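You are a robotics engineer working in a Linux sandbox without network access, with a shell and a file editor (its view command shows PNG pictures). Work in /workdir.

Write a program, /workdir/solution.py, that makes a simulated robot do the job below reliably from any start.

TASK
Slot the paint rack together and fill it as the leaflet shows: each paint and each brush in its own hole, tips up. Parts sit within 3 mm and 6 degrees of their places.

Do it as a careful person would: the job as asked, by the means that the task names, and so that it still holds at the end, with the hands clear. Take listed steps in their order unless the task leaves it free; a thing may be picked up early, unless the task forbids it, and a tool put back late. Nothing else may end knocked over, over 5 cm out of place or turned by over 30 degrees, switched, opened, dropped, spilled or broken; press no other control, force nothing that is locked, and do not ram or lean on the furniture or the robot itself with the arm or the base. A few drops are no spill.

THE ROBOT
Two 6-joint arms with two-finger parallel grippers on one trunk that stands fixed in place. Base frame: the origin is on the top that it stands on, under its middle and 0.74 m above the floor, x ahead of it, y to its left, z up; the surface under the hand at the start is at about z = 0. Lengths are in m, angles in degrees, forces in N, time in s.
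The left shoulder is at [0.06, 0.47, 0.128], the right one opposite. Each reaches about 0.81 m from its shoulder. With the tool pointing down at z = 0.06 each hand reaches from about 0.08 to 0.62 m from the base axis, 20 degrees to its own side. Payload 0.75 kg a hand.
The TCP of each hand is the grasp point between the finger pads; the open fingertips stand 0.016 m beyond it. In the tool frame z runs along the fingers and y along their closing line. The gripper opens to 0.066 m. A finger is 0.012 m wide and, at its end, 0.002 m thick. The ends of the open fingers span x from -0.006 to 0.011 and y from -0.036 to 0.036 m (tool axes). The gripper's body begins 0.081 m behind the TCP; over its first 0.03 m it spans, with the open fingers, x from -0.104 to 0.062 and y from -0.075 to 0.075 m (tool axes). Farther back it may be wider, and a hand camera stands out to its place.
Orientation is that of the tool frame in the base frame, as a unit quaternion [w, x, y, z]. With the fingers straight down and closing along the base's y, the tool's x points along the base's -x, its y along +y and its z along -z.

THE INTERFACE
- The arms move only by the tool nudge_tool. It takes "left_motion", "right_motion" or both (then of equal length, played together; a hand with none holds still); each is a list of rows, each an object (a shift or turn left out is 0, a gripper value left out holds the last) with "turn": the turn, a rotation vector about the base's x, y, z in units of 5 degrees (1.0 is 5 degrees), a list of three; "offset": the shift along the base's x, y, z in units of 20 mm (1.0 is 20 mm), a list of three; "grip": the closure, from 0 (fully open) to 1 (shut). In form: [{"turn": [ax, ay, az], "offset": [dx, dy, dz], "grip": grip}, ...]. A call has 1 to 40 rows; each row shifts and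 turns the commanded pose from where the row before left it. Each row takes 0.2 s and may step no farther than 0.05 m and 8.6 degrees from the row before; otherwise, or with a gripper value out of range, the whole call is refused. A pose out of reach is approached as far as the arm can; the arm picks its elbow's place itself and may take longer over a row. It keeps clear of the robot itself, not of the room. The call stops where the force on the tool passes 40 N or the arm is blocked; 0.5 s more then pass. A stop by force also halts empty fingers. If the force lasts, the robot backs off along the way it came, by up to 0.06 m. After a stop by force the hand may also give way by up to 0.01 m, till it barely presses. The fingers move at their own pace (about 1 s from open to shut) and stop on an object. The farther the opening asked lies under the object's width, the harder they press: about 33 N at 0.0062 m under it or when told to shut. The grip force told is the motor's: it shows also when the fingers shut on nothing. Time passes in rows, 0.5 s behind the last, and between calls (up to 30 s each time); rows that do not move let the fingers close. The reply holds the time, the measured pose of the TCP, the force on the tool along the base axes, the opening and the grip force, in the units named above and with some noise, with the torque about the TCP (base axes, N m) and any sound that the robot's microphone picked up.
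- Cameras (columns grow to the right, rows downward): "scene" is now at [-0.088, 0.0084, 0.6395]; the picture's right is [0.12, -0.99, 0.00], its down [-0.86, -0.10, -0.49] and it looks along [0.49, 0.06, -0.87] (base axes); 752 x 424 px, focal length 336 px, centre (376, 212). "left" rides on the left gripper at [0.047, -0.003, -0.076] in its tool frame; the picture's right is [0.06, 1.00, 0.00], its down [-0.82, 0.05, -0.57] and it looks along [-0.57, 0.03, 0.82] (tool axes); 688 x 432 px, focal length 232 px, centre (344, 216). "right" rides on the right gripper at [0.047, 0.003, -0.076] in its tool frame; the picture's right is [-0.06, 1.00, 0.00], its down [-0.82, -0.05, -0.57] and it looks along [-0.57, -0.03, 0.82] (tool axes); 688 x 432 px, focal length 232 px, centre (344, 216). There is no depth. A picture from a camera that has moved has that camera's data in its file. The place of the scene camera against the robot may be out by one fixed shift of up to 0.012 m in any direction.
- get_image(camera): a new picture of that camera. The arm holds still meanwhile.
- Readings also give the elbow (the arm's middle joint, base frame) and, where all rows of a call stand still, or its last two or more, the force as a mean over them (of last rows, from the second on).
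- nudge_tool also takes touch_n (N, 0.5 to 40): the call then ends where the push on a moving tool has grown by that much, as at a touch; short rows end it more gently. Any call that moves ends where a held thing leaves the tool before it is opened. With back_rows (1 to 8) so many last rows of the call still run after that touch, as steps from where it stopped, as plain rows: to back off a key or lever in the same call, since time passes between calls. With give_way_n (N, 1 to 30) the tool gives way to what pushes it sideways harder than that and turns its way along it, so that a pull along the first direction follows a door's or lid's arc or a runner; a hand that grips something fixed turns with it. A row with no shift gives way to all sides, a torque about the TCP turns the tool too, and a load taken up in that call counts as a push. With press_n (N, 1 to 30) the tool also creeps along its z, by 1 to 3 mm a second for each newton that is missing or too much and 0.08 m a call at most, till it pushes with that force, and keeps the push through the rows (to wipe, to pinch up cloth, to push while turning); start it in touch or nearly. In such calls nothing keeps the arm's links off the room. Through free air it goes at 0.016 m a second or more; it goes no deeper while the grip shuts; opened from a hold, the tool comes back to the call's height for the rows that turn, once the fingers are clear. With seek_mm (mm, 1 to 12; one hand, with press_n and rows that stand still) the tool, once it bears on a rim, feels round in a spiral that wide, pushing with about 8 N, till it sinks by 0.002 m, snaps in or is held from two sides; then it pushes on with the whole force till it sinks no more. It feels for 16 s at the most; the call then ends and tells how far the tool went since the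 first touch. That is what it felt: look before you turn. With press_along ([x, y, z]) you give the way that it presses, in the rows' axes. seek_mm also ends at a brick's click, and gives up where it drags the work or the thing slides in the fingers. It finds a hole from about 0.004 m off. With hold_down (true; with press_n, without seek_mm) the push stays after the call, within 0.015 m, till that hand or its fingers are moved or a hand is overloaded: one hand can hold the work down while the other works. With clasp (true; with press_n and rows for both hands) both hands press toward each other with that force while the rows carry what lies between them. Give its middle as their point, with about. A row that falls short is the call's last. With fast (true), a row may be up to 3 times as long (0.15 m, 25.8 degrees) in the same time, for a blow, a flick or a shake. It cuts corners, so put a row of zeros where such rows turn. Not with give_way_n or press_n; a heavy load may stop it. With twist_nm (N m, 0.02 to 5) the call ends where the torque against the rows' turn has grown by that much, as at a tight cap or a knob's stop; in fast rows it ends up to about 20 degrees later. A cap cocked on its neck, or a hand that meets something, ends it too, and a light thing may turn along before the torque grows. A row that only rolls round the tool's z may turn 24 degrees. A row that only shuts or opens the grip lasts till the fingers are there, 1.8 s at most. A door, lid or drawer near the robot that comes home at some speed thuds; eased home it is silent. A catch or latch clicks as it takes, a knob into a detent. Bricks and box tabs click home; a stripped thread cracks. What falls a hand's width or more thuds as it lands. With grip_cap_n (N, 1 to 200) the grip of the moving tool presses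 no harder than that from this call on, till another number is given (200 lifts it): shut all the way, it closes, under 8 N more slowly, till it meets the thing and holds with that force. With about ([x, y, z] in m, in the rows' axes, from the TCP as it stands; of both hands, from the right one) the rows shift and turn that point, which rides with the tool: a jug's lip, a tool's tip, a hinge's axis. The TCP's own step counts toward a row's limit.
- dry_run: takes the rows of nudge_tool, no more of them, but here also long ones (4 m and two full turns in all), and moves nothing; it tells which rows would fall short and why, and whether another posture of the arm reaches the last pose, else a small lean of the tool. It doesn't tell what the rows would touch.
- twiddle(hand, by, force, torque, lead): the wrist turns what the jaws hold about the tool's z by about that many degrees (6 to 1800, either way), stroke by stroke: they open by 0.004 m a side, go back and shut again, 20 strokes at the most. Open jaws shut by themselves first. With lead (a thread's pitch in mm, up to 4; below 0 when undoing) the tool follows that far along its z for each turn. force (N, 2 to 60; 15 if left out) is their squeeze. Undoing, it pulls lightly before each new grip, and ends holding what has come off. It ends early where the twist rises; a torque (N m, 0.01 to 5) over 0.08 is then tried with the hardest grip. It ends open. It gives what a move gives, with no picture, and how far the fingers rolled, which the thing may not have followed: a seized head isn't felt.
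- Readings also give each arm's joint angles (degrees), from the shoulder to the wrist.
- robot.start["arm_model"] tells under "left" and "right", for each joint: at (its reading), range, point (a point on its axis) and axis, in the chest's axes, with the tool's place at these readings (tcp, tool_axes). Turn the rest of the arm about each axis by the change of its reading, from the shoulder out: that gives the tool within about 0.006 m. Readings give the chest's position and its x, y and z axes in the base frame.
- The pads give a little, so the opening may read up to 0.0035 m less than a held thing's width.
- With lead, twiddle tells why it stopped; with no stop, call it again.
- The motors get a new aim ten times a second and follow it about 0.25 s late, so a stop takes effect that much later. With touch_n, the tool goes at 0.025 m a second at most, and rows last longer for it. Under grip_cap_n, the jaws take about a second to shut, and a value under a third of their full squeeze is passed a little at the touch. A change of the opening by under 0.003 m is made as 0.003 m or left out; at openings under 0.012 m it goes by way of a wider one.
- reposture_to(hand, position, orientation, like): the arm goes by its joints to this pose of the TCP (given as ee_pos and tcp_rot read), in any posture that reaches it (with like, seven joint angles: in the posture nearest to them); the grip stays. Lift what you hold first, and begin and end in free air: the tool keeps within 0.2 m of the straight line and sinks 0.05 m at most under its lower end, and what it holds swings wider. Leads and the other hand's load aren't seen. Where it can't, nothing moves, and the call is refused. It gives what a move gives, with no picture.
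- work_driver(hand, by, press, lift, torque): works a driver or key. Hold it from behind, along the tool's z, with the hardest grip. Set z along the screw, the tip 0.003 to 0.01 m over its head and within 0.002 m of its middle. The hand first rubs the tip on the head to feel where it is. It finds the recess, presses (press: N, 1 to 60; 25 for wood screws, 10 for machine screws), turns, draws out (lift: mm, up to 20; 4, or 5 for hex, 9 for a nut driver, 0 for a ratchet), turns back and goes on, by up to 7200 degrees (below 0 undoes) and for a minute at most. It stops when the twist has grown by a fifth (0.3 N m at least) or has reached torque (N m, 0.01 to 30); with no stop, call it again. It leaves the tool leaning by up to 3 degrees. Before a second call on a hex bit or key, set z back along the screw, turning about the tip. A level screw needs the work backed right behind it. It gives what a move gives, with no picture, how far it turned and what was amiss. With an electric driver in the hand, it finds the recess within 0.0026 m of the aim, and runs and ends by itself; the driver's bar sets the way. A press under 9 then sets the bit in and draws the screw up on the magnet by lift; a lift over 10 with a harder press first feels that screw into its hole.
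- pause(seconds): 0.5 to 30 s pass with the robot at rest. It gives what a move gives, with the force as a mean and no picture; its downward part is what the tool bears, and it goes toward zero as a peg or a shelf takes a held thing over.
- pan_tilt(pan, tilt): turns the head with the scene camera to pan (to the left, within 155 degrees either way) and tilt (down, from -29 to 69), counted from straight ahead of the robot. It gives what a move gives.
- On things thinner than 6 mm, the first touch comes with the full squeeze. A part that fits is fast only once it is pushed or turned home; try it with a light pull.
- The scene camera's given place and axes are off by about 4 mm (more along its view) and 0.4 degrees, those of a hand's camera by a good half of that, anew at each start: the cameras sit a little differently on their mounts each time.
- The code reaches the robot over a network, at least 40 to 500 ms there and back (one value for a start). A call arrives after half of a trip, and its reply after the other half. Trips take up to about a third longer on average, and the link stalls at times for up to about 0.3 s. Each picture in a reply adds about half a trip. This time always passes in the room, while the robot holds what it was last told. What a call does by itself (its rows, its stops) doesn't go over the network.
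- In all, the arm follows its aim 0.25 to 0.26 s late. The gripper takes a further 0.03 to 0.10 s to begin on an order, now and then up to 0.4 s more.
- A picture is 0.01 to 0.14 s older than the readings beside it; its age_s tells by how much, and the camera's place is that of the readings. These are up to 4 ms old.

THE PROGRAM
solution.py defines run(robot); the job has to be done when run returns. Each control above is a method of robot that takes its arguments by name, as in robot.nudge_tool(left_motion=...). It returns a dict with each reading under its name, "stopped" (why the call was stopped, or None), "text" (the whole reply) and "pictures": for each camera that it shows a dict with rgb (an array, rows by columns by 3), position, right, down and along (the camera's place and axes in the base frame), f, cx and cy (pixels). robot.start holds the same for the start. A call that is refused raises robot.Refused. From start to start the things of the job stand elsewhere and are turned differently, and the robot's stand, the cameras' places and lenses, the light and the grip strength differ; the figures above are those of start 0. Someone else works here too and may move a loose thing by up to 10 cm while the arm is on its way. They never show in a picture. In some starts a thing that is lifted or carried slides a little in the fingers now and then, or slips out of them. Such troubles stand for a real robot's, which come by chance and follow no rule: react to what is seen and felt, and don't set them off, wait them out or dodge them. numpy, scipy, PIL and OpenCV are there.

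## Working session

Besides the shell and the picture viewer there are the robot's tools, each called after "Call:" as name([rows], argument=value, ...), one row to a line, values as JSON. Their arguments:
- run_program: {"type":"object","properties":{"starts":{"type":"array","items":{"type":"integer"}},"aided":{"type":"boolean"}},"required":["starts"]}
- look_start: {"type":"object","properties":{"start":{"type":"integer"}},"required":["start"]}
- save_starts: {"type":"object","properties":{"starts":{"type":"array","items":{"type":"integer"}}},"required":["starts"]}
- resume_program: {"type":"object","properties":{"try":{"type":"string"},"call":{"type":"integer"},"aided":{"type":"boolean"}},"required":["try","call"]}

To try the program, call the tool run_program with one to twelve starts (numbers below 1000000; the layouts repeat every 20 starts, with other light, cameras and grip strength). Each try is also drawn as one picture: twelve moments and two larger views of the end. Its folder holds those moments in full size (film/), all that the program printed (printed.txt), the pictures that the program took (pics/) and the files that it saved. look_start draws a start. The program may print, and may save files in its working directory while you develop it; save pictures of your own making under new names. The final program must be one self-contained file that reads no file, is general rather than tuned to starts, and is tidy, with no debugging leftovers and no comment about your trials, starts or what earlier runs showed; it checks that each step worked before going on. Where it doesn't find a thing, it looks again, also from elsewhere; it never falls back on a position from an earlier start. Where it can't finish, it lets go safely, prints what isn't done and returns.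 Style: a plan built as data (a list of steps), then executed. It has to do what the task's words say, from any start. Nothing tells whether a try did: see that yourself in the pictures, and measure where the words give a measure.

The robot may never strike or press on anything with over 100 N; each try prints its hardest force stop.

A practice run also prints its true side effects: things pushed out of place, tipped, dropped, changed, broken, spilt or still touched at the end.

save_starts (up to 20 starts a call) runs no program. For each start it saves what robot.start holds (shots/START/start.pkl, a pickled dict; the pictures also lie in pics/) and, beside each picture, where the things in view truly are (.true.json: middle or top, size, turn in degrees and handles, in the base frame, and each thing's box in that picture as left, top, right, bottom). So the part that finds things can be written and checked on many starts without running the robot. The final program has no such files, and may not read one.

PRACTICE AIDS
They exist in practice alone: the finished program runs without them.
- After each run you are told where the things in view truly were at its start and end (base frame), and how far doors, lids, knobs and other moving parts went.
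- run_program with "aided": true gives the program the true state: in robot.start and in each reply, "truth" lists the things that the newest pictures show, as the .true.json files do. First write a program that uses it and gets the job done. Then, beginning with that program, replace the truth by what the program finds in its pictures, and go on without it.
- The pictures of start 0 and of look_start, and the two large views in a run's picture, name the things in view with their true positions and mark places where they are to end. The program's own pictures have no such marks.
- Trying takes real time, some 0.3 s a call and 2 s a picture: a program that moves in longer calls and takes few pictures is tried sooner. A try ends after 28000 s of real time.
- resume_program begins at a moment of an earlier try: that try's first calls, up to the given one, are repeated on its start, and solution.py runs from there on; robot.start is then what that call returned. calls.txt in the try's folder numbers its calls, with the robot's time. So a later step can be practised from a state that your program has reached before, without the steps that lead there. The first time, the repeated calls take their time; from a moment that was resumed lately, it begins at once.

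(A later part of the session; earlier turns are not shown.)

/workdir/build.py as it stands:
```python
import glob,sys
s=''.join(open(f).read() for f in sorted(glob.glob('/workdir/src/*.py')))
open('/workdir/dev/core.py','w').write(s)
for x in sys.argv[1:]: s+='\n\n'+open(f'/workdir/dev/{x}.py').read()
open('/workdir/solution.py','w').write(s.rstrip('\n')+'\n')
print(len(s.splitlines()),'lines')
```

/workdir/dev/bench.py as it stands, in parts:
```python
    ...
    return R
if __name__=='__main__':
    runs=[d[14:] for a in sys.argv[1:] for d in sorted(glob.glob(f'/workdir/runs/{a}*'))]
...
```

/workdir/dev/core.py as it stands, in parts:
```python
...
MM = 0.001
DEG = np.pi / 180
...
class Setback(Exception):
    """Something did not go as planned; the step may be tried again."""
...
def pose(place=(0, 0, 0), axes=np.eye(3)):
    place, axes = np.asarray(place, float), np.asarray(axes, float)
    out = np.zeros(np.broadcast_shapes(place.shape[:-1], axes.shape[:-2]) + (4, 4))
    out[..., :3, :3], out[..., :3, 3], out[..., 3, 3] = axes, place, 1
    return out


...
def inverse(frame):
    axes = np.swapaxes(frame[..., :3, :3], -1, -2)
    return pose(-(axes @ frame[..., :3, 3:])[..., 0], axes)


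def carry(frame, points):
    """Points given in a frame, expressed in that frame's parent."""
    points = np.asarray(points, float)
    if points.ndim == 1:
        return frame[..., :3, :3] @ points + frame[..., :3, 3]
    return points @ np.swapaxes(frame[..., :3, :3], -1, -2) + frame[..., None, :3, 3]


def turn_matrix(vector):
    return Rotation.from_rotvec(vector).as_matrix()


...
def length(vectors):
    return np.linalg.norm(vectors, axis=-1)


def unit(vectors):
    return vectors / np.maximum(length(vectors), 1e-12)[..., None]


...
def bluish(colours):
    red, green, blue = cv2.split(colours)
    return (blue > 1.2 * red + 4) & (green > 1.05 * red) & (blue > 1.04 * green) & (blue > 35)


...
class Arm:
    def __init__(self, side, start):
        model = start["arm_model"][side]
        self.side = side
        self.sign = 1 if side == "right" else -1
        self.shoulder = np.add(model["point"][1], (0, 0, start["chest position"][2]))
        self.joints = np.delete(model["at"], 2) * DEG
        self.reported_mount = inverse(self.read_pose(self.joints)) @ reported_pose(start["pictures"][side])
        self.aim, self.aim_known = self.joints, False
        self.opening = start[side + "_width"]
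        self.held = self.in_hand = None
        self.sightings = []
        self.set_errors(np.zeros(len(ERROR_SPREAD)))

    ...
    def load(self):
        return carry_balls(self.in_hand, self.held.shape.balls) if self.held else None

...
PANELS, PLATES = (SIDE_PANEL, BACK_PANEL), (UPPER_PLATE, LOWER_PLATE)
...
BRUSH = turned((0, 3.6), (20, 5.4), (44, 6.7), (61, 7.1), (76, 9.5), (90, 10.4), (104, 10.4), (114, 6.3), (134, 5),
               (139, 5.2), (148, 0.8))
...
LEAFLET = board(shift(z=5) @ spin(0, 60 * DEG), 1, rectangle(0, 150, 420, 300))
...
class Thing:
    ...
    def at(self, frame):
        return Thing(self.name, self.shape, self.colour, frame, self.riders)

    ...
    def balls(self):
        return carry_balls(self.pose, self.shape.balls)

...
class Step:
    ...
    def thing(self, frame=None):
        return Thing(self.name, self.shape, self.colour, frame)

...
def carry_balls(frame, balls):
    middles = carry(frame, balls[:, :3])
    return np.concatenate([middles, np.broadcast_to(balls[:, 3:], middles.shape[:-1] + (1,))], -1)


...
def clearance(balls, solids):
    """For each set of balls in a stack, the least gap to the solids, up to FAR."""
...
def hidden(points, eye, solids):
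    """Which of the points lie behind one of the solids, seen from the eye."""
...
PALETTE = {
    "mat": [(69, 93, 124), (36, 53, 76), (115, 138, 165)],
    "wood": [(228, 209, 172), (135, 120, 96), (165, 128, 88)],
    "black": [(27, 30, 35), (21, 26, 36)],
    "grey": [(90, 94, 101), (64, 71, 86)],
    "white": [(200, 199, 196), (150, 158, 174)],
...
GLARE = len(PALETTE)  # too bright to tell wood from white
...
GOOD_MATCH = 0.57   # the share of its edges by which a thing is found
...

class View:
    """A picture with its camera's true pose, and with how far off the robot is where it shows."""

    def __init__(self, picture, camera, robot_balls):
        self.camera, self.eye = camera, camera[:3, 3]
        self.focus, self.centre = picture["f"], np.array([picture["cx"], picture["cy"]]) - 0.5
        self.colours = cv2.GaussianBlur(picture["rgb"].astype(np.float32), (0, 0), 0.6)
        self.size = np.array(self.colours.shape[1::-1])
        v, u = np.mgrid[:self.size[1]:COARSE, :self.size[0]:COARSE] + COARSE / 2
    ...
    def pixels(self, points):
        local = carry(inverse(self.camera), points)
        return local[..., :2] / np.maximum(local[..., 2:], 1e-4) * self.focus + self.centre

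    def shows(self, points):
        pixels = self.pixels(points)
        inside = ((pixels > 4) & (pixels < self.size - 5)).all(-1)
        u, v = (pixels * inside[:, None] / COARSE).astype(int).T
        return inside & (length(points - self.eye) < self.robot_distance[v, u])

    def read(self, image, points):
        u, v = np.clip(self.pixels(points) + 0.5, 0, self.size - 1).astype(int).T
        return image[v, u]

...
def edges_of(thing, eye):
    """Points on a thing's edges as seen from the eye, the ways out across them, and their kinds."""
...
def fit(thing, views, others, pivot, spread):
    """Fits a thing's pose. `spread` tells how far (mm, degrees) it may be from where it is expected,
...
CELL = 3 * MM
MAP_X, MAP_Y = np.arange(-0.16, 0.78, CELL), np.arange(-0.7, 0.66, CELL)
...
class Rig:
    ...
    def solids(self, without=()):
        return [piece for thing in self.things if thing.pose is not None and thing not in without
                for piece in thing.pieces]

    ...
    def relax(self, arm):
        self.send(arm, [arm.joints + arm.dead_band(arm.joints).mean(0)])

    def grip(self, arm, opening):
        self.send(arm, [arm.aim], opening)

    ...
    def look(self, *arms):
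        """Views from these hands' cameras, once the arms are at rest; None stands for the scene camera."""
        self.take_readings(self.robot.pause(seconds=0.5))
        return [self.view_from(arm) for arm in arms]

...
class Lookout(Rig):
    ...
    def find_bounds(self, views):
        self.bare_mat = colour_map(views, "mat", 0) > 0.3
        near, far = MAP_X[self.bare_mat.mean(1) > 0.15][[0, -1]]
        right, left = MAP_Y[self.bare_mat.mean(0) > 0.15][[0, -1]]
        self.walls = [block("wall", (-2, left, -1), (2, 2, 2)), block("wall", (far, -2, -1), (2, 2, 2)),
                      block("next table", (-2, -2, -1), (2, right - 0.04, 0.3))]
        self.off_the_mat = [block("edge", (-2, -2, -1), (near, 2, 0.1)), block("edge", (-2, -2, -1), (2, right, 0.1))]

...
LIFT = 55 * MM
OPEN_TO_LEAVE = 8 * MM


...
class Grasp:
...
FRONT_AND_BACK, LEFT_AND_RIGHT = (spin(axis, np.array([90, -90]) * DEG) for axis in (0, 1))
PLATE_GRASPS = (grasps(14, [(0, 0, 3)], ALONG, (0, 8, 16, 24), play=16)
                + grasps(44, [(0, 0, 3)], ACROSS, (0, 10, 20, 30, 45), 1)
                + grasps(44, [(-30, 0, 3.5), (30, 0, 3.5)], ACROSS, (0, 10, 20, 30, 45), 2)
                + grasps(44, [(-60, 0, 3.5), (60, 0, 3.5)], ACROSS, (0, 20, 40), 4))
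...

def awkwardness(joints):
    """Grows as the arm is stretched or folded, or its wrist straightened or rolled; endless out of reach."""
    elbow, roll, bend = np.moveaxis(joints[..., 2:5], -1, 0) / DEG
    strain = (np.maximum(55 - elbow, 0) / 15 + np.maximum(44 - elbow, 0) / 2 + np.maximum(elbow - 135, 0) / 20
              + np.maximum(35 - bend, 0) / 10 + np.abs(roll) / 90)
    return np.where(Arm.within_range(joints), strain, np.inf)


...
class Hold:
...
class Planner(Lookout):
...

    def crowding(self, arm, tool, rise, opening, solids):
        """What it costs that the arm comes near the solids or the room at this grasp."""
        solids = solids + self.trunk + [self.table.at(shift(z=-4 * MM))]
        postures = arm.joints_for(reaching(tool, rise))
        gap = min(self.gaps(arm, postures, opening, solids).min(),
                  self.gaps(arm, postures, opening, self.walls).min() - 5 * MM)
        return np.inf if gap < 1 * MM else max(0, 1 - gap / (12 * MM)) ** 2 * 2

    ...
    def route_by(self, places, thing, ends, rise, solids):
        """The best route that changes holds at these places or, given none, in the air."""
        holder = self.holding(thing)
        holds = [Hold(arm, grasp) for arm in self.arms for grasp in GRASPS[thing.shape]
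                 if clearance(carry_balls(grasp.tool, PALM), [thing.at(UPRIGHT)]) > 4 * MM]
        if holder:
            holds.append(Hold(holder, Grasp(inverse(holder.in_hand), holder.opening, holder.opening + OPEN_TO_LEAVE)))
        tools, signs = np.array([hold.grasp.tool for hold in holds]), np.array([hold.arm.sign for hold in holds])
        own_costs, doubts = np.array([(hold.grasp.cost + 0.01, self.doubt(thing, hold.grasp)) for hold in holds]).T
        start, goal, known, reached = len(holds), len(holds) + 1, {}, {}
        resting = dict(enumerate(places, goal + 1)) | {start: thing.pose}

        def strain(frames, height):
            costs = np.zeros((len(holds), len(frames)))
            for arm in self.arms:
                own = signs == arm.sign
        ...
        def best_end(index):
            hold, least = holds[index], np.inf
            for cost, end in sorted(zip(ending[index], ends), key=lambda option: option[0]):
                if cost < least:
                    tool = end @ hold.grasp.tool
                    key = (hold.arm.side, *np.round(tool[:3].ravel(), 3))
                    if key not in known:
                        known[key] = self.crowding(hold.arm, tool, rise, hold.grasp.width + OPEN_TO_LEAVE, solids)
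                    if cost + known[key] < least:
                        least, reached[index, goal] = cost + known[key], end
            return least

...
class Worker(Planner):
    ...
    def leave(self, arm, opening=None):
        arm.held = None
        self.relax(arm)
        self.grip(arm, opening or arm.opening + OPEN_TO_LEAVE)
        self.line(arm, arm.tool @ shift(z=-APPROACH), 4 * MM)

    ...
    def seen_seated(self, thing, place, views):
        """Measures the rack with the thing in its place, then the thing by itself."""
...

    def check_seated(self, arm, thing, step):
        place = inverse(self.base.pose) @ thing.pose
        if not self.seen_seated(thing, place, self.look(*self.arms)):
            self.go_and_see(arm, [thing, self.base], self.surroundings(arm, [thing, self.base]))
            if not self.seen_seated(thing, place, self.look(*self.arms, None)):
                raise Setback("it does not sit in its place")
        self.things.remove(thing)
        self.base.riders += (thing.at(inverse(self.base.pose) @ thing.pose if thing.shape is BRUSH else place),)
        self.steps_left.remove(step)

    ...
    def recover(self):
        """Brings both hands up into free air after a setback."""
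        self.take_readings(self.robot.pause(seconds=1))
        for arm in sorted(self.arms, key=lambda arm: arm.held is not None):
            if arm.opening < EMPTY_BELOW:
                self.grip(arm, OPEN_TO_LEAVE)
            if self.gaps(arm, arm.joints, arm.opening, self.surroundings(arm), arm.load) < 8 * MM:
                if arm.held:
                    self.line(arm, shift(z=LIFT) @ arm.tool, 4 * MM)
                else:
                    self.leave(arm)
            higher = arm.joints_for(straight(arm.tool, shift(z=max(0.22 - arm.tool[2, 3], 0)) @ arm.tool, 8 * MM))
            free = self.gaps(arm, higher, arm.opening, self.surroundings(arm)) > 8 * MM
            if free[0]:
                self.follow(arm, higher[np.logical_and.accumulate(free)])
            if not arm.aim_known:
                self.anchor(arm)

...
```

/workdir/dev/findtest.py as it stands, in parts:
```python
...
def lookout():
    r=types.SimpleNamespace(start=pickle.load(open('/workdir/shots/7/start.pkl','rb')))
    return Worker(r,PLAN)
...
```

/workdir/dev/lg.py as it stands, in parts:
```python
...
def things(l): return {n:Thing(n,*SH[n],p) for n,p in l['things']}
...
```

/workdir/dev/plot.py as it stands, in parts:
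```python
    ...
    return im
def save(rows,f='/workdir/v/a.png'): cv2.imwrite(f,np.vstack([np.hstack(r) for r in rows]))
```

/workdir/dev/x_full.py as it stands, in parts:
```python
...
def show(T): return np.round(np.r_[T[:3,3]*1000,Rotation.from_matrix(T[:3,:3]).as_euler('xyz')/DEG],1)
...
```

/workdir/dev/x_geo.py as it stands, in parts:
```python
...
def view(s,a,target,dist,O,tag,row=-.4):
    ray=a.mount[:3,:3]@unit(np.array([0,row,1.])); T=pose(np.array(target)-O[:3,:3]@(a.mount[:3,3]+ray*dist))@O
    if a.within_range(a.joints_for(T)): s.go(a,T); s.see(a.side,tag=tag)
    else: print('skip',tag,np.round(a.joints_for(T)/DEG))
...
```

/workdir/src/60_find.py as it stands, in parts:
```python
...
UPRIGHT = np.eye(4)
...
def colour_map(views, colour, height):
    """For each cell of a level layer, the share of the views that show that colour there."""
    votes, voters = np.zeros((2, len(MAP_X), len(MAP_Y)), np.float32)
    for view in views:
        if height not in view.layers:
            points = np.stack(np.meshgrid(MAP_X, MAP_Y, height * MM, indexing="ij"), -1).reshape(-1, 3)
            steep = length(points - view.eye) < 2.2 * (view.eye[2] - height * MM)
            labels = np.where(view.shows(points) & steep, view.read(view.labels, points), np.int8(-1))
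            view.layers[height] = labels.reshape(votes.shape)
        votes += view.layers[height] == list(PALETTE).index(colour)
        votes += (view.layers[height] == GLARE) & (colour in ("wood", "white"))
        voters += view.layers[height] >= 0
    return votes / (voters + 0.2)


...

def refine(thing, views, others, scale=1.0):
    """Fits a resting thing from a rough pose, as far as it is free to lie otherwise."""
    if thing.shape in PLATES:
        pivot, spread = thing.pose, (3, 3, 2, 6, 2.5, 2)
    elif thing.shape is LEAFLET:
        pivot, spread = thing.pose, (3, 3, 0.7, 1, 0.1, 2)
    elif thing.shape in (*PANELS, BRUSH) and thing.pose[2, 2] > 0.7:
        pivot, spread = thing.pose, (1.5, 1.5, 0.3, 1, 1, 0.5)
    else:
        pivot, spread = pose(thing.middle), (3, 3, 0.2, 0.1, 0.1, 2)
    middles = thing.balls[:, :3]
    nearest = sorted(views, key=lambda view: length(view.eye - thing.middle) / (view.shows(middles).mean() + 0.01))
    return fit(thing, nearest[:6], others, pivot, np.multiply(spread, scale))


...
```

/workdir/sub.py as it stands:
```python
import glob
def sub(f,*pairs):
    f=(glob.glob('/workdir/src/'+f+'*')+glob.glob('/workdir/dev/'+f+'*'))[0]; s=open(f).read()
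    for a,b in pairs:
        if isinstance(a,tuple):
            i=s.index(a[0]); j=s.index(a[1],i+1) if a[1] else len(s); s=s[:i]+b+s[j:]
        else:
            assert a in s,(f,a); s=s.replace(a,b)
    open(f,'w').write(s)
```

View /workdir/v/a.jpg

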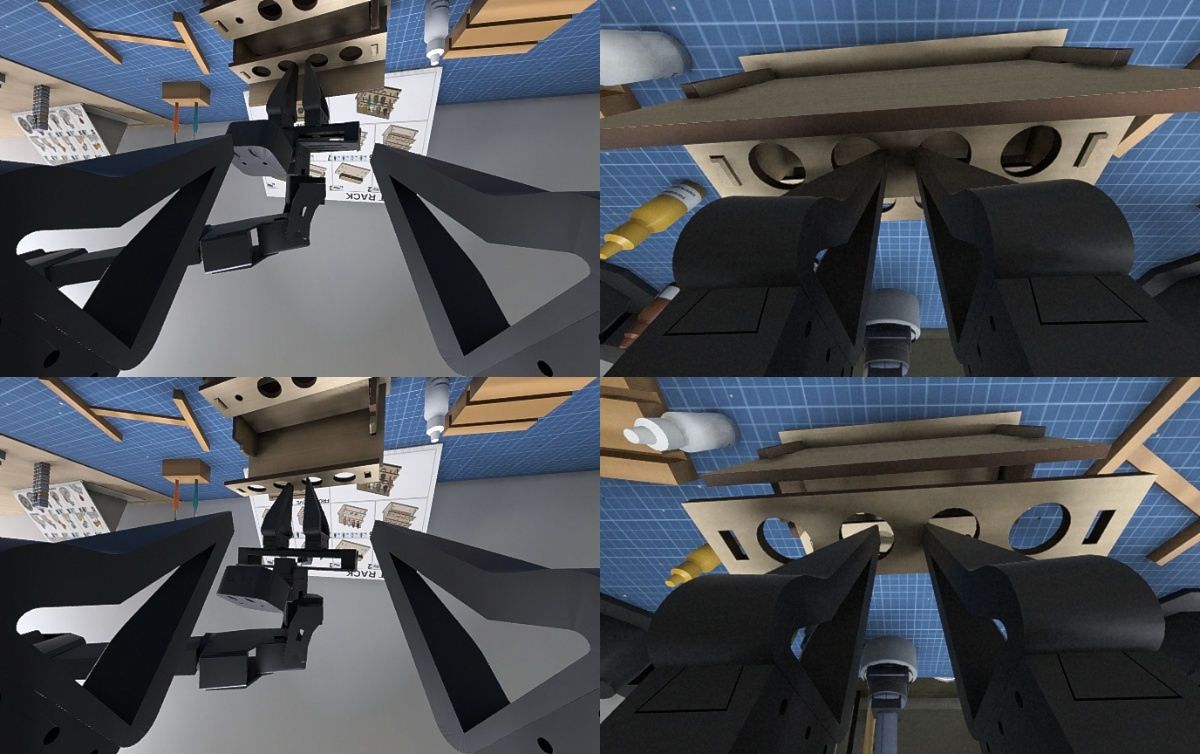

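```bash
cd /workdir && python3 - <<'E'
from sub import sub
sub('80',
("OPEN_TO_LEAVE = 8 * MM\n",""),
("(0, 8, 16, 24), play=16)","(0, 8, 16, 24), play=23)"),
("""def awkwardness(joints):""","""def opening_to_leave(thing, width):
    \"\"\"Fingers that reach into a plate's holes go to the holes' middles, where neither can stay wedged.\"\"\"
    return max(width + 8 * MM, PLATE_GRASPS[0].opening if thing and thing.shape in PLATES else 0)


def awkwardness(joints):"""))
sub('85',
("""            holds.append(Hold(holder, Grasp(inverse(holder.in_hand), holder.opening, holder.opening + OPEN_TO_LEAVE)))
""","""            width = holder.opening
            holds.append(Hold(holder, Grasp(inverse(holder.in_hand), width, opening_to_leave(thing, width))))
"""),
("""            hold, least = holds[index], np.inf
""","""            hold, least = holds[index], np.inf
            opening = opening_to_leave(thing, hold.grasp.width)
"""),
("rise, hold.grasp.width + OPEN_TO_LEAVE, solids)","rise, opening, solids)"))
sub('90',
("""        arm.held = None
        self.relax(arm)
        self.grip(arm, opening or arm.opening + OPEN_TO_LEAVE)
""","""        opening, arm.held = opening or opening_to_leave(arm.held, arm.opening), None
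        self.relax(arm)
        self.grip(arm, opening)
"""),
("self.grip(arm, OPEN_TO_LEAVE)","self.grip(arm, opening_to_leave(None, arm.opening))"),
("""        place = inverse(self.base.pose) @ thing.pose
        if not self.seen_seated(thing, place, self.look(*self.arms)):
""","""        place, views = inverse(self.base.pose) @ thing.pose, self.look(*self.arms)
        if not self.seen_seated(thing, place, views):
            self.check_let_go(arm, thing, views)
"""),
("""    def check_seated(self, arm, thing, step):""","""    def check_let_go(self, arm, thing, views):
        \"\"\"Grips the thing again if it has come along with the opened fingers.\"\"\"
        found = fit(thing.at(arm.tool @ arm.in_hand), views, self.solids([thing]), arm.tool, (3, 3, 3, 3, 3, 3))
        if found.match > GOOD_MATCH:
            arm.held = thing
            self.grip(arm, 0)
            raise Setback("it came along with the fingers")

    def check_seated(self, arm, thing, step):"""))
sub('20',("        self.held = self.in_hand = None\n","        self.held, self.in_hand = None, np.eye(4)\n"))
E
python3 build.py x_full
for r in 024_start40 024_start43 024_start44 024_start46 024_start49 024_start51 025_start50; do echo $r; grep -A1 "^FOUND.*NONE" runs/$r/printed.txt | grep -v '^--' | paste - - | cut -c1-160 | awk '!s[$4$5]++'; done
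```

```text
2095 lines
024_start40
FOUND 538 8 left side panel NONE	  TRUE side {(0.273, -0.104, 0.043): (-87.0, 0), (0.271, 0.135, 0.041): (-127.0, 0)}
024_start43
FOUND 127 8 riser NONE	  TRUE riser {(0.299, -0.025, 0.032): (87.0, 19)}
024_start44
FOUND 312 24 back panel NONE; upper plate NONE	  TRUE back {(0.36, -0.059, 0.036): (-2.0, 89)}
024_start46
FOUND 55 26 leaflet NONE; base 0.92; holder 0.93; brush stand 0.96; back panel 0.82; riser 0.94; right side panel 0.74; left side panel 0.70; lower plate 0.95; 
FOUND 658 13 grey paint NONE	  TRUE grey {(0.482, 0.101, 0.012): (-147.0, 90)}
024_start49
FOUND 508 17 black paint NONE	  TRUE black {(0.332, -0.036, 0.082): (96.0, 0)}
FOUND 693 12 grey paint NONE	  TRUE grey {(0.32, 0.004, 0.082): (13.0, 0)}
FOUND 886 6 white paint NONE	  TRUE white {(0.309, 0.042, 0.082): (-64.0, 0)}
FOUND 1067 2 yellow paint NONE	  TRUE yellow {(0.298, 0.081, 0.082): (-166.0, 0)}
FOUND 1251 2 brown paint NONE	  TRUE brown {(0.366, 0.016, 0.052): (-178.0, 0)}
FOUND 1439 3 green paint NONE	  TRUE green {(0.357, 0.055, 0.052): (-130.0, 0)}
FOUND 1868 2 teal brush NONE	  TRUE teal {(0.348, 0.094, 0.078): (-60.0, 3)}
024_start51
FOUND 251 6 left side panel NONE	  TRUE side {(0.27, 0.139, 0.043): (83.0, 0), (0.248, -0.031, 0.043): (83.0, 0)}
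025_start50
FOUND 507 17 upper plate NONE	upper plate: the upper plate is nowhere to be seen
```

```bash
cd /workdir && cat > dev/odd.py <<'E'
import sys; sys.path.insert(0,'/workdir')
from dev.findtest import *
CASES=[('025_start50',507,'upper plate',(0.289,-0.025,0.068)),('024_start40',538,'left side panel',(0.271,0.135,0.041)),('024_start43',127,'riser',(0.299,-0.025,0.032)),('024_start44',312,'back panel',(0.36,-0.059,0.036)),('024_start46',658,'grey paint',(0.482,0.101,0.012)),
('024_start49',508,'black paint',(0.332,-0.036,0.082)),('024_start49',1251,'brown paint',(0.366,0.016,0.052)),('024_start49',1868,'teal brush',(0.348,0.094,0.078)),('024_start51',251,'left side panel',(0.27,0.139,0.043)),('024_start49',886,'white paint',(0.309,0.042,0.082))]
def case(run,n,name,c=None):
    a=glob.glob('/workdir/runs/'+run+'*')[0]; LL=log(run); L,T=pickle.load(open(f'{a}/survey{n}.pkl','rb'))
    V=[load(LL[l['id']]) for l in L]; D=things(L[-1]); D.pop(name,0)
    s=lookout(); s.find_bounds(sv(run)[0]); s.things=list(D.values())
    return Thing(name,*SH[name]),V,list(D.values())+s.trunk+s.walls+s.off_the_mat,s
E
cat > /tmp/p.py <<'E'
from dev.odd import *
def signs(thing,view,others):
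    """1 where the picture shows a sign of the thing, 0 where not, -1 where it can't tell"""
    if thing.shape.profile is not None:
        return ((view.labels==list(PALETTE).index(thing.colour))|(view.labels==GLARE)&(thing.colour=='white')).astype(np.int8)
    c=view.colours*view.balance
    e=cv2.Canny(np.clip(130*np.log(c/40+1),0,255).astype(np.uint8),30,50,L2gradient=True)
    wood=cv2.dilate((c[...,0]>1.1*c[...,2]).astype(np.uint8),np.ones((5,5)))
    out=cv2.dilate(((e>0)&(wood>0)).astype(np.uint8),np.ones((3,3))).astype(np.int8)
    known=np.zeros(out.shape,np.uint8)
    for o in others:
        if o.shape.rims is not None or o.shape.profile is not None:
            p=edges_of(o,view.eye)[0]; p=p[view.shows(p)]; p=p[~hidden(p,view.eye,others)]
            u,v=(view.pixels(p)+.5).astype(int).T; known[v,u]=1
    out[cv2.dilate(known,np.ones((5,5)))>0]=-1
    return out
def volume(thing,views,others):
    H=np.arange(1.5*MM,0.15,CELL); S=[signs(thing,v,others) for v in views]; P=[]
    for h in H:
        points=np.stack(np.meshgrid(MAP_X,MAP_Y,h,indexing='ij'),-1).reshape(-1,3)
        for solids,least in (([],.15),(others,.4)):
            votes=np.array([np.where(v.shows(points)&~hidden(points,v.eye,solids)&(length(points-v.eye)<2.2*(v.eye[2]-h)),v.read(s,points),-1) for v,s in zip(views,S)])
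            share=(votes>0).sum(0)/((votes>=0).sum(0)+1.5)
            k=(share>least)&((votes>0).sum(0)>1+(thing.shape.profile is None)); points=points[k]
        P.append(np.c_[points,share[k]])
    return np.vstack(P),S
if __name__=='__main__':
  rows=[]
  for C in CASES:
    t,V,O,s=case(*C); t0=time.time(); P,S=volume(t,V,O); P=P[clearance(np.c_[P[:,:3],0*P[:,0]][:,None],O)>2*MM]
    near=length(P[:,:3]-C[3])<.11
    print(C[2],len(V),round(time.time()-t0),[((P[:,3]>x).sum(),(near&(P[:,3]>x)).sum()) for x in (.4,.5,.6,.7)]); pickle.dump(P,open(f'/workdir/v/vol{CASES.index(C)}.pkl','wb'))
    im=np.zeros((130,80),np.float32); q=((P[:,:3]-(C[3][0],C[3][1],0))/CELL+(40,40,0)).astype(int); k=((q[:,:2]>=0)&(q[:,:2]<80)).all(1); q=q[k]
    np.maximum.at(im,(79-q[:,0],79-q[:,1]),P[k,3]); np.maximum.at(im,(129-q[:,2],79-q[:,1]),P[k,3]); im[:,-1]=1
    rows.append(cv2.resize(np.clip((im-.35)*550,0,255).astype('u1'),None,fx=3,fy=3,interpolation=0))
  cv2.imwrite('/workdir/v/a.png',np.vstack([np.hstack(rows[:5]),np.hstack(rows[5:])]))
E
python3 - < /tmp/p.py
```

```text
upper plate 16 27 [(36184, 2537), (29570, 2151), (20200, 1482), (6103, 234)]
left side panel 16 30 [(47979, 3889), (37138, 2685), (21345, 1495), (7889, 436)]
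riser 14 23 [(33528, 3201), (27660, 2186), (16090, 1320), (7587, 484)]
back panel 17 27 [(53643, 3767), (38502, 2334), (25374, 1273), (8311, 507)]
grey paint 16 53 [(379630, 708), (323703, 414), (209335, 191), (49872, 75)]
black paint 17 25 [(53394, 208), (36066, 138), (10847, 67), (1904, 39)]
brown paint 16 19 [(1448, 1007), (941, 762), (230, 229), (143, 143)]
teal brush 17 20 [(68, 68), (58, 58), (34, 34), (34, 34)]
left side panel 17 24 [(39421, 677), (30764, 450), (19913, 241), (9146, 61)]
white paint 17 52 [(189774, 8618), (132436, 4678), (63517, 1534), (24880, 292)]
```

View /workdir/v/a.png

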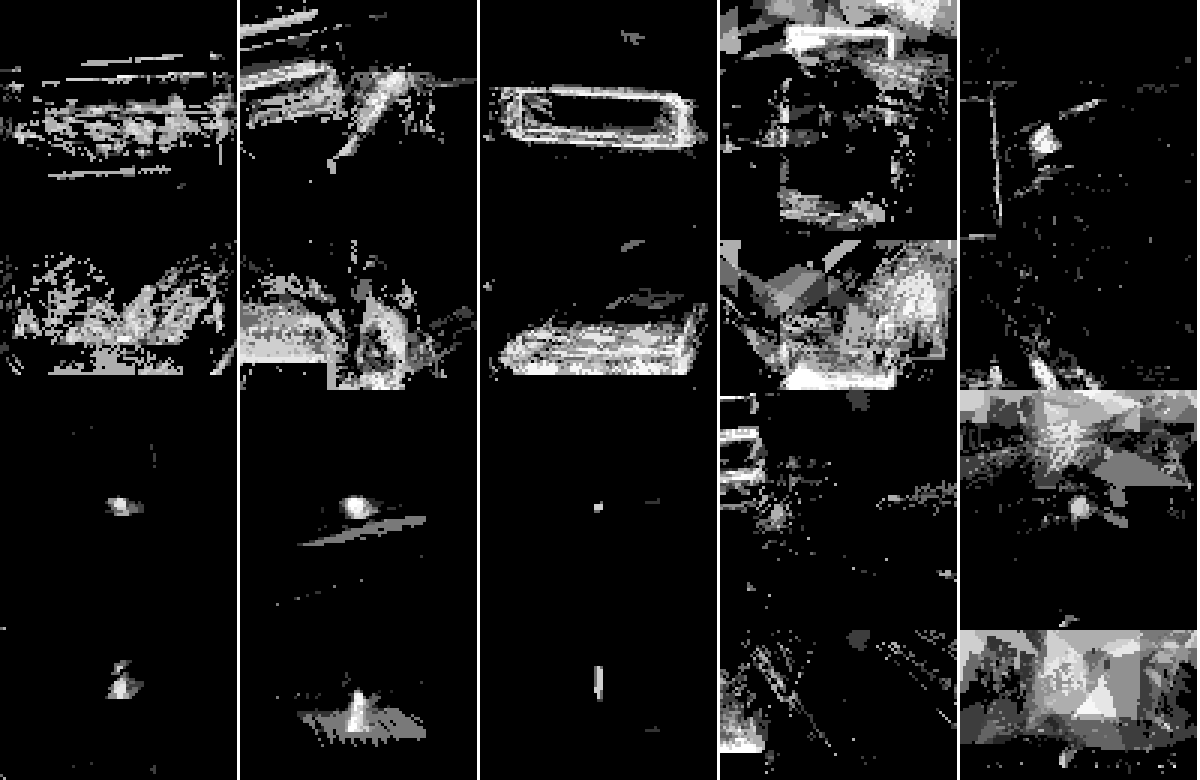

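```bash
cd /workdir && cat >> src/60_find.py <<'E'
# ------------------------------------------------------------------------------------------------
# Finding a fallen thing, which may lean anyhow: poses are fitted to the edges that nothing explains
# ------------------------------------------------------------------------------------------------

DIRECTIONS = 12


def direction_of(du, dv):
    return np.round(np.arctan2(dv, du) / np.pi * DIRECTIONS).astype(int) % DIRECTIONS


def distance_maps(view, u, v, directions):
    """For each direction, how far each pixel is from the nearest of the edge points that runs about so."""
    maps = np.ones((DIRECTIONS, *view.size[::-1]), np.uint8)
    for aside in (-1, 0, 1):
        maps[(directions + aside) % DIRECTIONS, v, u] = 0
    return np.array([cv2.distanceTransform(each, cv2.DIST_L2, 3) for each in maps])


def unexplained_edges(view, colour, others):
    """Distance maps of the edges of that colour which belong to none of the others."""
    edges = [edges_of(each, view.eye) for each in others if each.shape.rims is not None or each.shape is BRUSH]
    points, across, _ = map(np.concatenate, zip(*edges))
    shown = view.shows(points) & ~hidden(points, view.eye, others)
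    explained = distance_maps(view, *np.round(view.pixels(points[shown])).astype(int).T,
                              direction_of(*(across[shown] @ view.camera[:3, :2]).T))
    colours = view.colours * view.balance
    own = colours[..., 0] > 1.05 * colours[..., 2] if colour == "wood" else view.has_colour(view.labels, colour)
    shades = np.clip(130 * np.log(colours / 40 + 1), 0, 255).astype(np.uint8)
    v, u = np.nonzero(cv2.Canny(shades, 30, 50, L2gradient=True) & cv2.dilate(own.astype(np.uint8), np.ones((5, 5))))
    slopes = (cv2.Sobel(shades, cv2.CV_32F, 1, 0, ksize=5) + 1j * cv2.Sobel(shades, cv2.CV_32F, 0, 1, ksize=5))[v, u]
    normals = np.sqrt((slopes ** 2).sum(1))
    directions = direction_of(normals.real, normals.imag)
    far_off = carry(view.camera, np.c_[(np.c_[u, v] - view.centre) / view.focus, np.ones(len(u))])
    kept = (explained[directions, v, u] > 2) & ~hidden(far_off, view.eye, [each for each in others if each.shape is LEAFLET])
    return distance_maps(view, u[kept], v[kept], directions[kept])


def edge_probes(shape, random, count):
    """Points on a shape's edges or its axis, the edges' directions there, and how far aside they show."""
    if shape.profile is None:
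        points, along, _ = np.moveaxis(random.choice(shape.rims, count), 1, 0)
        return points, along, np.zeros((count, 1))
    heights, radii, _ = random.choice(shape.profile, count).T[..., None]
    return heights * Z, random.choice((-1, 1), (count, 1)) * Z, radii


def fallen_poses(thing, views, others):
    """Rough poses, the best first, in which the thing may have come to lie near where it was last."""
    random, centre = np.random.default_rng(0), thing.middle * (1, 1, 0) + 40 * MM * Z
    views = nearest_views(centre + random.normal(0, (0.04, 0.04, 0.01), (50, 3)), views)
    maps = [unexplained_edges(view, thing.colour, others) for view in views]
    from_middle = pose(-thing.at(UPRIGHT).middle)

    def merits(frames, blur):
        points, along, radii = edge_probes(thing.shape, random, int(np.clip(2e6 / len(frames), 30, 200)))
        points, along = carry(frames @ from_middle, points), carry(pose(axes=frames[:, :3, :3]), along)
        total = 0
        for view, distances in zip(views, maps):
            rays = points - view.eye
            across = unit(np.cross(along, rays))
            u, v = np.clip(view.pixels(points + radii * across) + 0.5, 0, view.size - 1).astype(int).T
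            misses = distances[direction_of(*(across @ view.camera[:3, :2]).T), v, u] * length(rays).T / view.focus
            total += (np.maximum(1 - misses / blur, 0) * view.shows(points.reshape(-1, 3)).reshape(u.T.shape).T).mean(0)
        return total

    frames = pose(centre + random.normal(0, (0.05, 0.05, 0.025), (100000, 3)), Rotation.random(100000, random).as_matrix())
    low = carry(frames @ from_middle, thing.shape.balls[::5, :3])[..., 2].min(1)
    frames = frames[low > -10 * MM]
    for count, blur in ((1500, 20), (1000, 16), (700, 13), (500, 10), (350, 8), (250, 7), (200, 6), (150, 5), (100, 4), (100, 4)):
        order = np.argsort(-merits(frames, blur * MM))[:4 * count]
        frames = frames[order]
        frames = frames[clearance(carry_balls(frames @ from_middle, thing.shape.balls[::3] * (1, 1, 1, 0)), others) > -blur * MM]
        cells = np.round(np.c_[frames[:, :3, 3] / (12 * MM), np.abs(frames[:, :3, :3] @ np.ptp(thing.shape.bounds, axis=0)) / (24 * MM)])
        best = frames[np.sort(np.unique(cells, axis=0, return_index=True)[1])][:count]
        reach = length(np.roll(np.ptp(thing.shape.bounds, axis=0), 1)[:, None] * (1, 0) + np.roll(np.ptp(thing.shape.bounds, axis=0), 2)[:, None] * (0, 1)) / 2
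        changes = random.normal(0, 0.35 * blur * MM, (20 * len(best), 6)) * (np.arange(20 * len(best)) % 20 > 0)[:, None]
        frames = best.repeat(20, 0) @ pose(changes[:, :3], turn_matrix(changes[:, 3:] / reach))
    return best @ from_middle


E
python3 - <<'E'
from sub import sub
sub('60',("""    middles = thing.balls[:, :3]
    nearest = sorted(views, key=lambda view: length(view.eye - thing.middle) / (view.shows(middles).mean() + 0.01))
    return fit(thing, nearest[:6], others, pivot, np.multiply(spread, scale))
""","""    return fit(thing, nearest_views(thing.balls[:, :3], views), others, pivot, np.multiply(spread, scale))
"""),
("""def refine(thing,""","""def nearest_views(points, views):
    return sorted(views, key=lambda view: length(view.eye - points.mean(0)) / (view.shows(points).mean() + 0.01))[:6]


def refine(thing,"""),
("""        votes += view.layers[height] == list(PALETTE).index(colour)
        votes += (view.layers[height] == GLARE) & (colour in ("wood", "white"))
""","""        votes += stand_for(view.layers[height], colour)
"""),("view.has_colour(view.labels, colour)","stand_for(view.labels, colour)"))
sub('50',("""class View:""","""def stand_for(labels, colour):
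    return (labels == list(PALETTE).index(colour)) | (labels == GLARE) & (colour in ("wood", "white"))


class View:"""))
E
python3 build.py x_full; cat > dev/oddtest.py <<'E'
import sys; sys.path.insert(0,'/workdir')
from dev.odd import *
def one(C):
    t,V,O,s=case(*C); t0=time.time(); O=O+[s.table]
    t=t.at(pose(np.add(C[3],(0.03,-0.02,0))-t.at(UPRIGHT).middle))
    F=fallen_poses(t,V,O); t1=time.time()-t0
    mid=lambda p: carry(p,np.mean(t.shape.bounds,0))
    out=[]
    for i,f in enumerate(F[:30]):
        for sp in (1,.5):
            a=t.at(f); r=fit(a,nearest_views(a.balls[:,:3],V),O,pose(a.middle,f[:3,:3]),np.array([4,4,4,4,4,4])*sp); f=r.pose
        out.append((round(r.match,2),int(r.edges),i,int(length(mid(f)-C[3])*1000),int(np.arccos(f[2,2])/DEG)))
    return f"{C[2]} {t1:.0f}s {time.time()-t0:.0f}s first {(length(mid(F[:6])-C[3])*1000).astype(int)} {sorted(out)[::-1][:4]}"
if __name__=='__main__':
    from multiprocessing import Pool
    with Pool(2) as p: print(*p.map(one,[CASES[int(i)] for i in sys.argv[1:]] or CASES,1),sep='\n')
E
export OMP_NUM_THREADS=1; python3 dev/oddtest.py
```

```text
2181 lines
upper plate 19s 23s first [6 6 6 6 6 6] [(0.79, 993, 20, 6, 58), (0.79, 991, 7, 6, 58), (0.79, 989, 26, 6, 58), (0.79, 989, 6, 6, 58)]
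left side panel 18s 21s first [2 4 4 3 5 5] [(0.89, 400, 20, 3, 0), (0.89, 400, 15, 3, 0), (0.89, 400, 11, 3, 0), (0.89, 400, 7, 3, 0)]
riser 18s 22s first [ 2  0  1  1  4 29] [(0.9, 996, 29, 1, 18), (0.9, 996, 23, 1, 18), (0.9, 996, 11, 1, 18), (0.9, 996, 10, 1, 18)]
back panel 18s 23s first [4 5 5 6 6 6] [(0.76, 1338, 29, 4, 89), (0.76, 1338, 28, 4, 89), (0.76, 1338, 27, 4, 89), (0.76, 1338, 26, 4, 89)]
grey paint 19s 23s first [55 54 55 37 53 38] [(0.47, 285, 3, 28, 34), (0.43, 299, 11, 25, 41), (0.42, 300, 25, 25, 42), (0.42, 299, 7, 26, 42)]
black paint 19s 22s first [23  4 10 19  6  4] [(0.63, 168, 2, 16, 54), (0.46, 381, 23, 8, 55), (0.46, 286, 6, 4, 56), (0.46, 214, 14, 34, 134)]
brown paint 19s 22s first [3 3 4 4 3 3] [(0.85, 412, 5, 2, 0), (0.85, 412, 3, 2, 0), (0.85, 410, 24, 2, 0), (0.85, 410, 0, 2, 0)]
teal brush 18s 21s first [47 41 42 42 22 19] [(0.44, 697, 21, 20, 115), (0.44, 659, 26, 25, 120), (0.44, 609, 6, 35, 130), (0.44, 542, 20, 24, 132)]
left side panel 18s 21s first [120 109 120 113 107 104] [(0.26, 500, 21, 133, 104), (0.25, 468, 11, 110, 93), (0.25, 441, 12, 105, 89), (0.25, 414, 6, 109, 91)]
white paint 19s 22s first [ 85  81  81 109  70  70] [(0.42, 635, 13, 80, 83), (0.42, 633, 10, 80, 83), (0.4, 316, 29, 111, 142), (0.4, 295, 18, 111, 141)]
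```

```bash
cd /workdir && python3 - <<'E'
from sub import sub
sub('60',(("def fallen_poses(",None),'''def fallen_poses(thing, views, others):
    """Rough poses, the best first, in which the thing may have come to lie near where it was last."""
    random, centre = np.random.default_rng(0), thing.middle * (1, 1, 0) + 40 * MM * Z
    views = nearest_views(random.normal(centre, (0.04, 0.04, 0.01), (50, 3)), views)
    maps = [unexplained_edges(view, thing.colour, others) for view in views]
    from_middle, size = pose(-thing.at(UPRIGHT).middle), np.ptp(thing.shape.bounds, axis=0)
    core = carry_balls(from_middle, random.choice(thing.shape.balls, 30)) * (1, 1, 1, 0)

    def merits(frames, blur):
        points, along, radii = edge_probes(thing.shape, random, int(np.clip(1e6 / len(frames), 30, 200)))
        points, along = carry(frames @ from_middle, points), carry(pose(axes=frames[:, :3, :3]), along)
        total = 0
        for view, distances in zip(views, maps):
            across = unit(np.cross(along, points - view.eye))
            u, v = np.clip(view.pixels(points + radii * across) + 0.5, 0, view.size - 1).astype(int).T
            misses = distances[direction_of(*(across @ view.camera[:3, :2]).T), v, u].T
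            total += np.maximum(1 - misses * length(points - view.eye) / view.focus / blur, 0).mean(1)
            if thing.colour != "wood":
                total += CW * stand_for(view.read(view.labels, points + 0.6 * radii * across), thing.colour).mean(0)
        return total * (clearance(carry_balls(frames, core)[:, :, None], others) > -blur / 2).mean(1)

    frames = pose(random.normal(centre, (0.05, 0.05, 0.02), (50000, 3)), Rotation.random(50000, random).as_matrix())
    frames = frames[np.argsort(-merits(frames, 20 * MM))]
    for count, blur in zip(np.geomspace(3000, 100, 10).astype(int), np.geomspace(18 * MM, 4 * MM, 10)):
        cells = np.round(np.c_[frames[:, :3, 3], np.abs(frames[:, :3, :3] @ size) / 2] / (20 * MM))
        frames = frames[np.sort(np.unique(cells, axis=0, return_index=True)[1])[:count]]
        steps = np.vstack([np.zeros(6), random.normal(0, 0.35 * blur, (15, 6))])
        trials = frames[:, None] @ pose(steps[:, :3], turn_matrix(2 * steps[:, 3:] / np.sqrt(size @ size - size ** 2)))
        scores = merits(trials.reshape(-1, 4, 4), blur).reshape(len(frames), -1)
        frames = trials[np.arange(len(frames)), scores.argmax(1)][np.argsort(-scores.max(1))]
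    return frames @ from_middle


import os; CW=float(os.environ.get('CW',0.7))
'''))
E
python3 build.py x_full; export OMP_NUM_THREADS=1; python3 dev/oddtest.py
```

```text
2181 lines
upper plate 15s 20s first [ 6  9  8  4 40 69] [(0.79, 987, 3, 6, 58), (0.79, 974, 17, 6, 58), (0.77, 1007, 1, 6, 58), (0.75, 1042, 0, 6, 121)]
left side panel 13s 16s first [77 61  7  6 69 72] [(0.89, 399, 2, 3, 0), (0.88, 400, 3, 3, 0), (0.57, 174, 19, 57, 120), (0.55, 171, 11, 43, 112)]
riser 13s 17s first [ 2  9 23 42 14 18] [(0.9, 996, 9, 1, 18), (0.9, 996, 1, 1, 18), (0.9, 966, 7, 1, 18), (0.87, 994, 22, 1, 18)]
back panel 14s 19s first [ 6  5 12 96 38 26] [(0.78, 1279, 19, 4, 89), (0.76, 1338, 25, 4, 89), (0.76, 1338, 16, 4, 89), (0.76, 1338, 13, 4, 89)]
grey paint 19s 23s first [244  35  64  60  70  46] [(0.71, 748, 16, 5, 90), (0.71, 748, 13, 5, 90), (0.71, 747, 20, 5, 90), (0.48, 742, 18, 12, 83)]
black paint 16s 19s first [26 17 10 34 46 46] [(0.46, 280, 8, 17, 67), (0.45, 274, 13, 3, 55), (0.45, 108, 5, 42, 122), (0.44, 222, 3, 33, 133)]
brown paint 17s 20s first [ 7  7 37 14 13 14] [(0.85, 407, 1, 2, 0), (0.84, 407, 0, 2, 0), (0.48, 262, 3, 16, 35), (0.44, 434, 9, 8, 16)]
teal brush 16s 20s first [30 19 16 27 32 18] [(0.49, 503, 29, 64, 114), (0.46, 735, 12, 24, 112), (0.46, 439, 8, 63, 119), (0.45, 258, 11, 77, 55)]
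left side panel 14s 17s first [108  93 116  94 135 114] [(0.37, 369, 9, 114, 129), (0.34, 365, 20, 134, 93), (0.32, 449, 3, 95, 67), (0.31, 540, 5, 110, 40)]
white paint 19s 21s first [245 216 104 226 207 212] [(0.38, 310, 28, 181, 57), (0.32, 675, 21, 133, 34), (0.3, 463, 11, 186, 90), (0.26, 315, 24, 194, 61)]
```

```bash
cd /workdir && cat > /tmp/p.py <<'E'
from dev.odd import *
rows=[]
for C in [CASES[i] for i in (5,7,8,9)]:
    t,V,O,s=case(*C); c=np.array(C[3]); N=nearest_views(np.random.default_rng(0).normal(c*(1,1,0)+(0,0,.04),(0.04,0.04,0.01),(50,3)),V); row=[]
    for v in N:
        m=unexplained_edges(v,t.colour,O).min(0)==0; im=v.rgb[:,:,::-1].copy(); im[m]=(0,0,255); im=np.pad(im,((50,50),(50,50),(0,0)))
        u,w=np.clip(v.pixels(c),0,v.size-1).astype(int); row.append(cv2.resize(im[w:w+100,u:u+100],None,fx=2,fy=2,interpolation=0))
    rows.append(np.hstack(row))
cv2.imwrite('v/a.jpg',np.vstack(rows))
E
python3 - < /tmp/p.py
```

```text
(no output)
```

View /workdir/v/a.jpg

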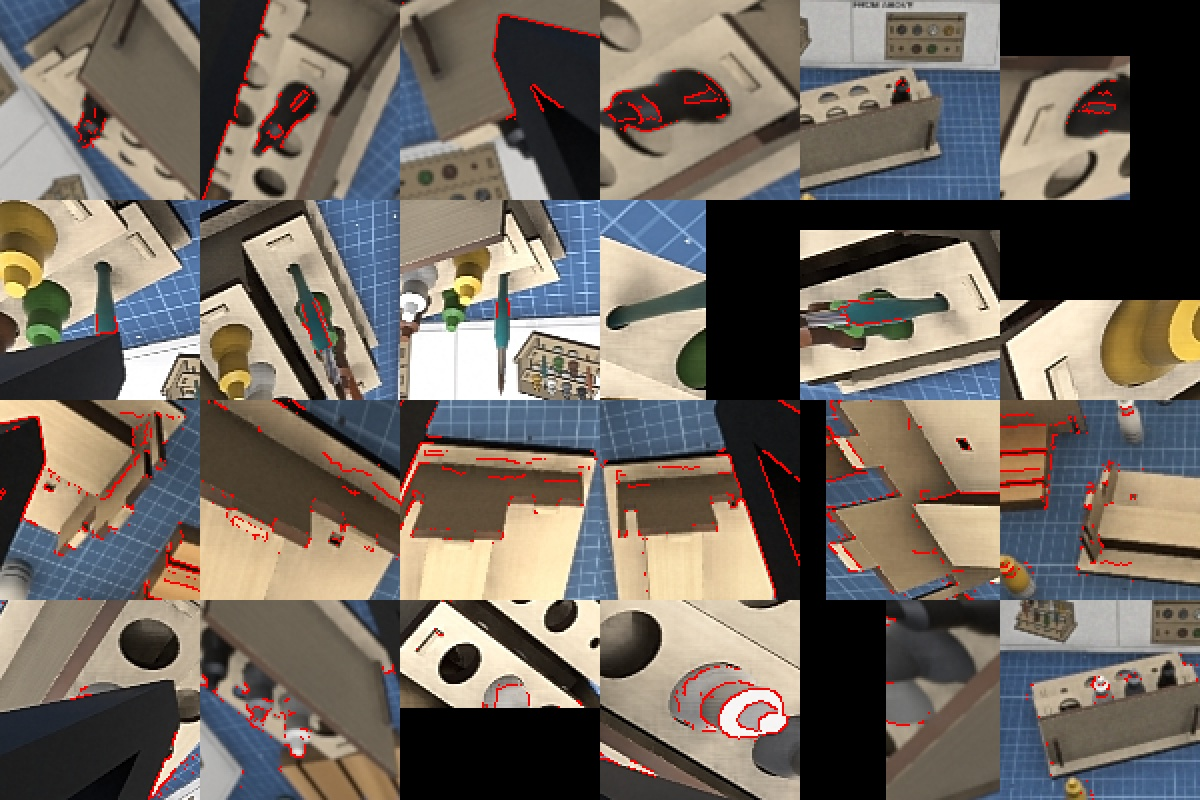

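```bash
cd /workdir && python3 - <<'E'
from sub import sub
sub('odd.py',("(0.27,0.139,0.043)","(0.248,-0.031,0.043)"))
sub('60',(("def unexplained_edges(","def edge_probes("),'''def unexplained_edges(view, others):
    """Distance maps of the edges that belong neither to the others nor to the mat or the robot."""
    edges = [edges_of(each, view.eye) for each in others if each.shape.rims is not None or each.shape is BRUSH]
    points, across, _ = map(np.concatenate, zip(*edges))
    shown = view.shows(points) & ~hidden(points, view.eye, others)
    explained = distance_maps(view, *np.round(view.pixels(points[shown])).astype(int).T,
                              direction_of(*(across[shown] @ view.camera[:3, :2]).T))
    shades = np.clip(130 * np.log(view.colours * view.balance / 40 + 1), 0, 255).astype(np.uint8)
    off_mat = cv2.dilate((~bluish(view.colours)).astype(np.uint8), np.ones((5, 5)))
    v, u = np.nonzero(cv2.Canny(shades, 30, 50, L2gradient=True) & off_mat)
    slopes = cv2.Sobel(shades, cv2.CV_32F, 1, 0, ksize=5) + 1j * cv2.Sobel(shades, cv2.CV_32F, 0, 1, ksize=5)
    normals = np.sqrt((slopes[v, u] ** 2).sum(1))
    directions = direction_of(normals.real, normals.imag)
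    far_off = carry(view.camera, np.c_[(np.c_[u, v] - view.centre) / view.focus, np.ones(len(u))])
    kept = ((explained[directions, v, u] > 2) & view.shows(far_off)
            & ~hidden(far_off, view.eye, [each for each in others if each.shape is LEAFLET]))
    return distance_maps(view, u[kept], v[kept], directions[kept])


'''),("unexplained_edges(view, thing.colour, others)","unexplained_edges(view, others)"))
E
python3 build.py x_full; export OMP_NUM_THREADS=1; python3 dev/oddtest.py;  CW=0.3 python3 dev/oddtest.py 4 5 6 7 9
```

```text
2181 lines
upper plate 12s 16s first [ 7  7 42  6 59 44] [(0.77, 968, 3, 6, 58), (0.75, 1042, 0, 6, 121), (0.75, 1031, 1, 6, 121), (0.75, 1028, 13, 6, 121)]
left side panel 11s 14s first [  5  73  60 101  70  74] [(0.89, 400, 0, 3, 0), (0.88, 400, 14, 3, 0), (0.6, 181, 21, 63, 106), (0.39, 434, 26, 91, 44)]
riser 11s 15s first [ 2  8 28 25 12  9] [(0.9, 996, 26, 1, 18), (0.9, 996, 16, 1, 18), (0.9, 996, 12, 1, 18), (0.9, 996, 6, 1, 18)]
back panel 12s 16s first [ 6  4 25 23 41  5] [(0.76, 1338, 19, 4, 89), (0.76, 1338, 18, 4, 89), (0.76, 1338, 13, 4, 89), (0.76, 1338, 5, 4, 89)]
grey paint 16s 20s first [146 135 143 123 139 161] [(0.72, 746, 17, 5, 90), (0.69, 748, 15, 5, 90), (0.5, 722, 28, 11, 81), (0.4, 632, 26, 26, 71)]
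black paint 15s 17s first [29 13 26 22  4 50] [(0.62, 101, 17, 70, 144), (0.6, 64, 21, 65, 27), (0.53, 197, 2, 34, 134), (0.5, 9, 22, 76, 60)]
brown paint 15s 18s first [ 5  9 17  5 13 26] [(0.85, 413, 3, 2, 0), (0.84, 408, 0, 2, 0), (0.83, 405, 9, 3, 1), (0.44, 282, 21, 15, 48)]
teal brush 14s 17s first [18 17 23 27 28 14] [(0.78, 676, 24, 3, 2), (0.71, 688, 19, 2, 2), (0.66, 755, 28, 14, 1), (0.58, 246, 25, 83, 28)]
left side panel 10s 13s first [ 2  2  3  0 42 52] [(0.84, 484, 2, 2, 0), (0.84, 482, 0, 2, 0), (0.84, 481, 1, 2, 0), (0.84, 478, 3, 2, 0)]
white paint 14s 16s first [235 227 181 224 183 201] [(0.25, 714, 14, 113, 56), (0.25, 626, 21, 115, 36), (0.23, 728, 10, 114, 150), (0.22, 626, 22, 105, 117)]
grey paint 17s 20s first [138 130 150 152 149 126] [(0.43, 301, 16, 26, 42), (0.37, 321, 28, 30, 37), (0.36, 311, 8, 136, 87), (0.32, 687, 14, 43, 131)]
black paint 15s 18s first [27 10 12 20 28 55] [(0.43, 94, 23, 66, 39), (0.43, 25, 29, 98, 33), (0.42, 128, 21, 30, 64), (0.4, 364, 3, 17, 64)]
brown paint 15s 17s first [ 4 11 16 26 24 14] [(0.85, 410, 0, 2, 0), (0.77, 393, 11, 3, 1), (0.48, 286, 2, 13, 30), (0.47, 387, 12, 6, 18)]
teal brush 14s 17s first [26 16 36 14 37 42] [(0.78, 676, 15, 3, 2), (0.78, 666, 16, 3, 2), (0.63, 701, 3, 4, 1), (0.51, 427, 7, 63, 120)]
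white paint 14s 17s first [91 92 93 65 68 45] [(0.74, 280, 9, 3, 1), (0.59, 51, 10, 85, 37), (0.57, 97, 19, 20, 32), (0.52, 173, 24, 61, 18)]
```

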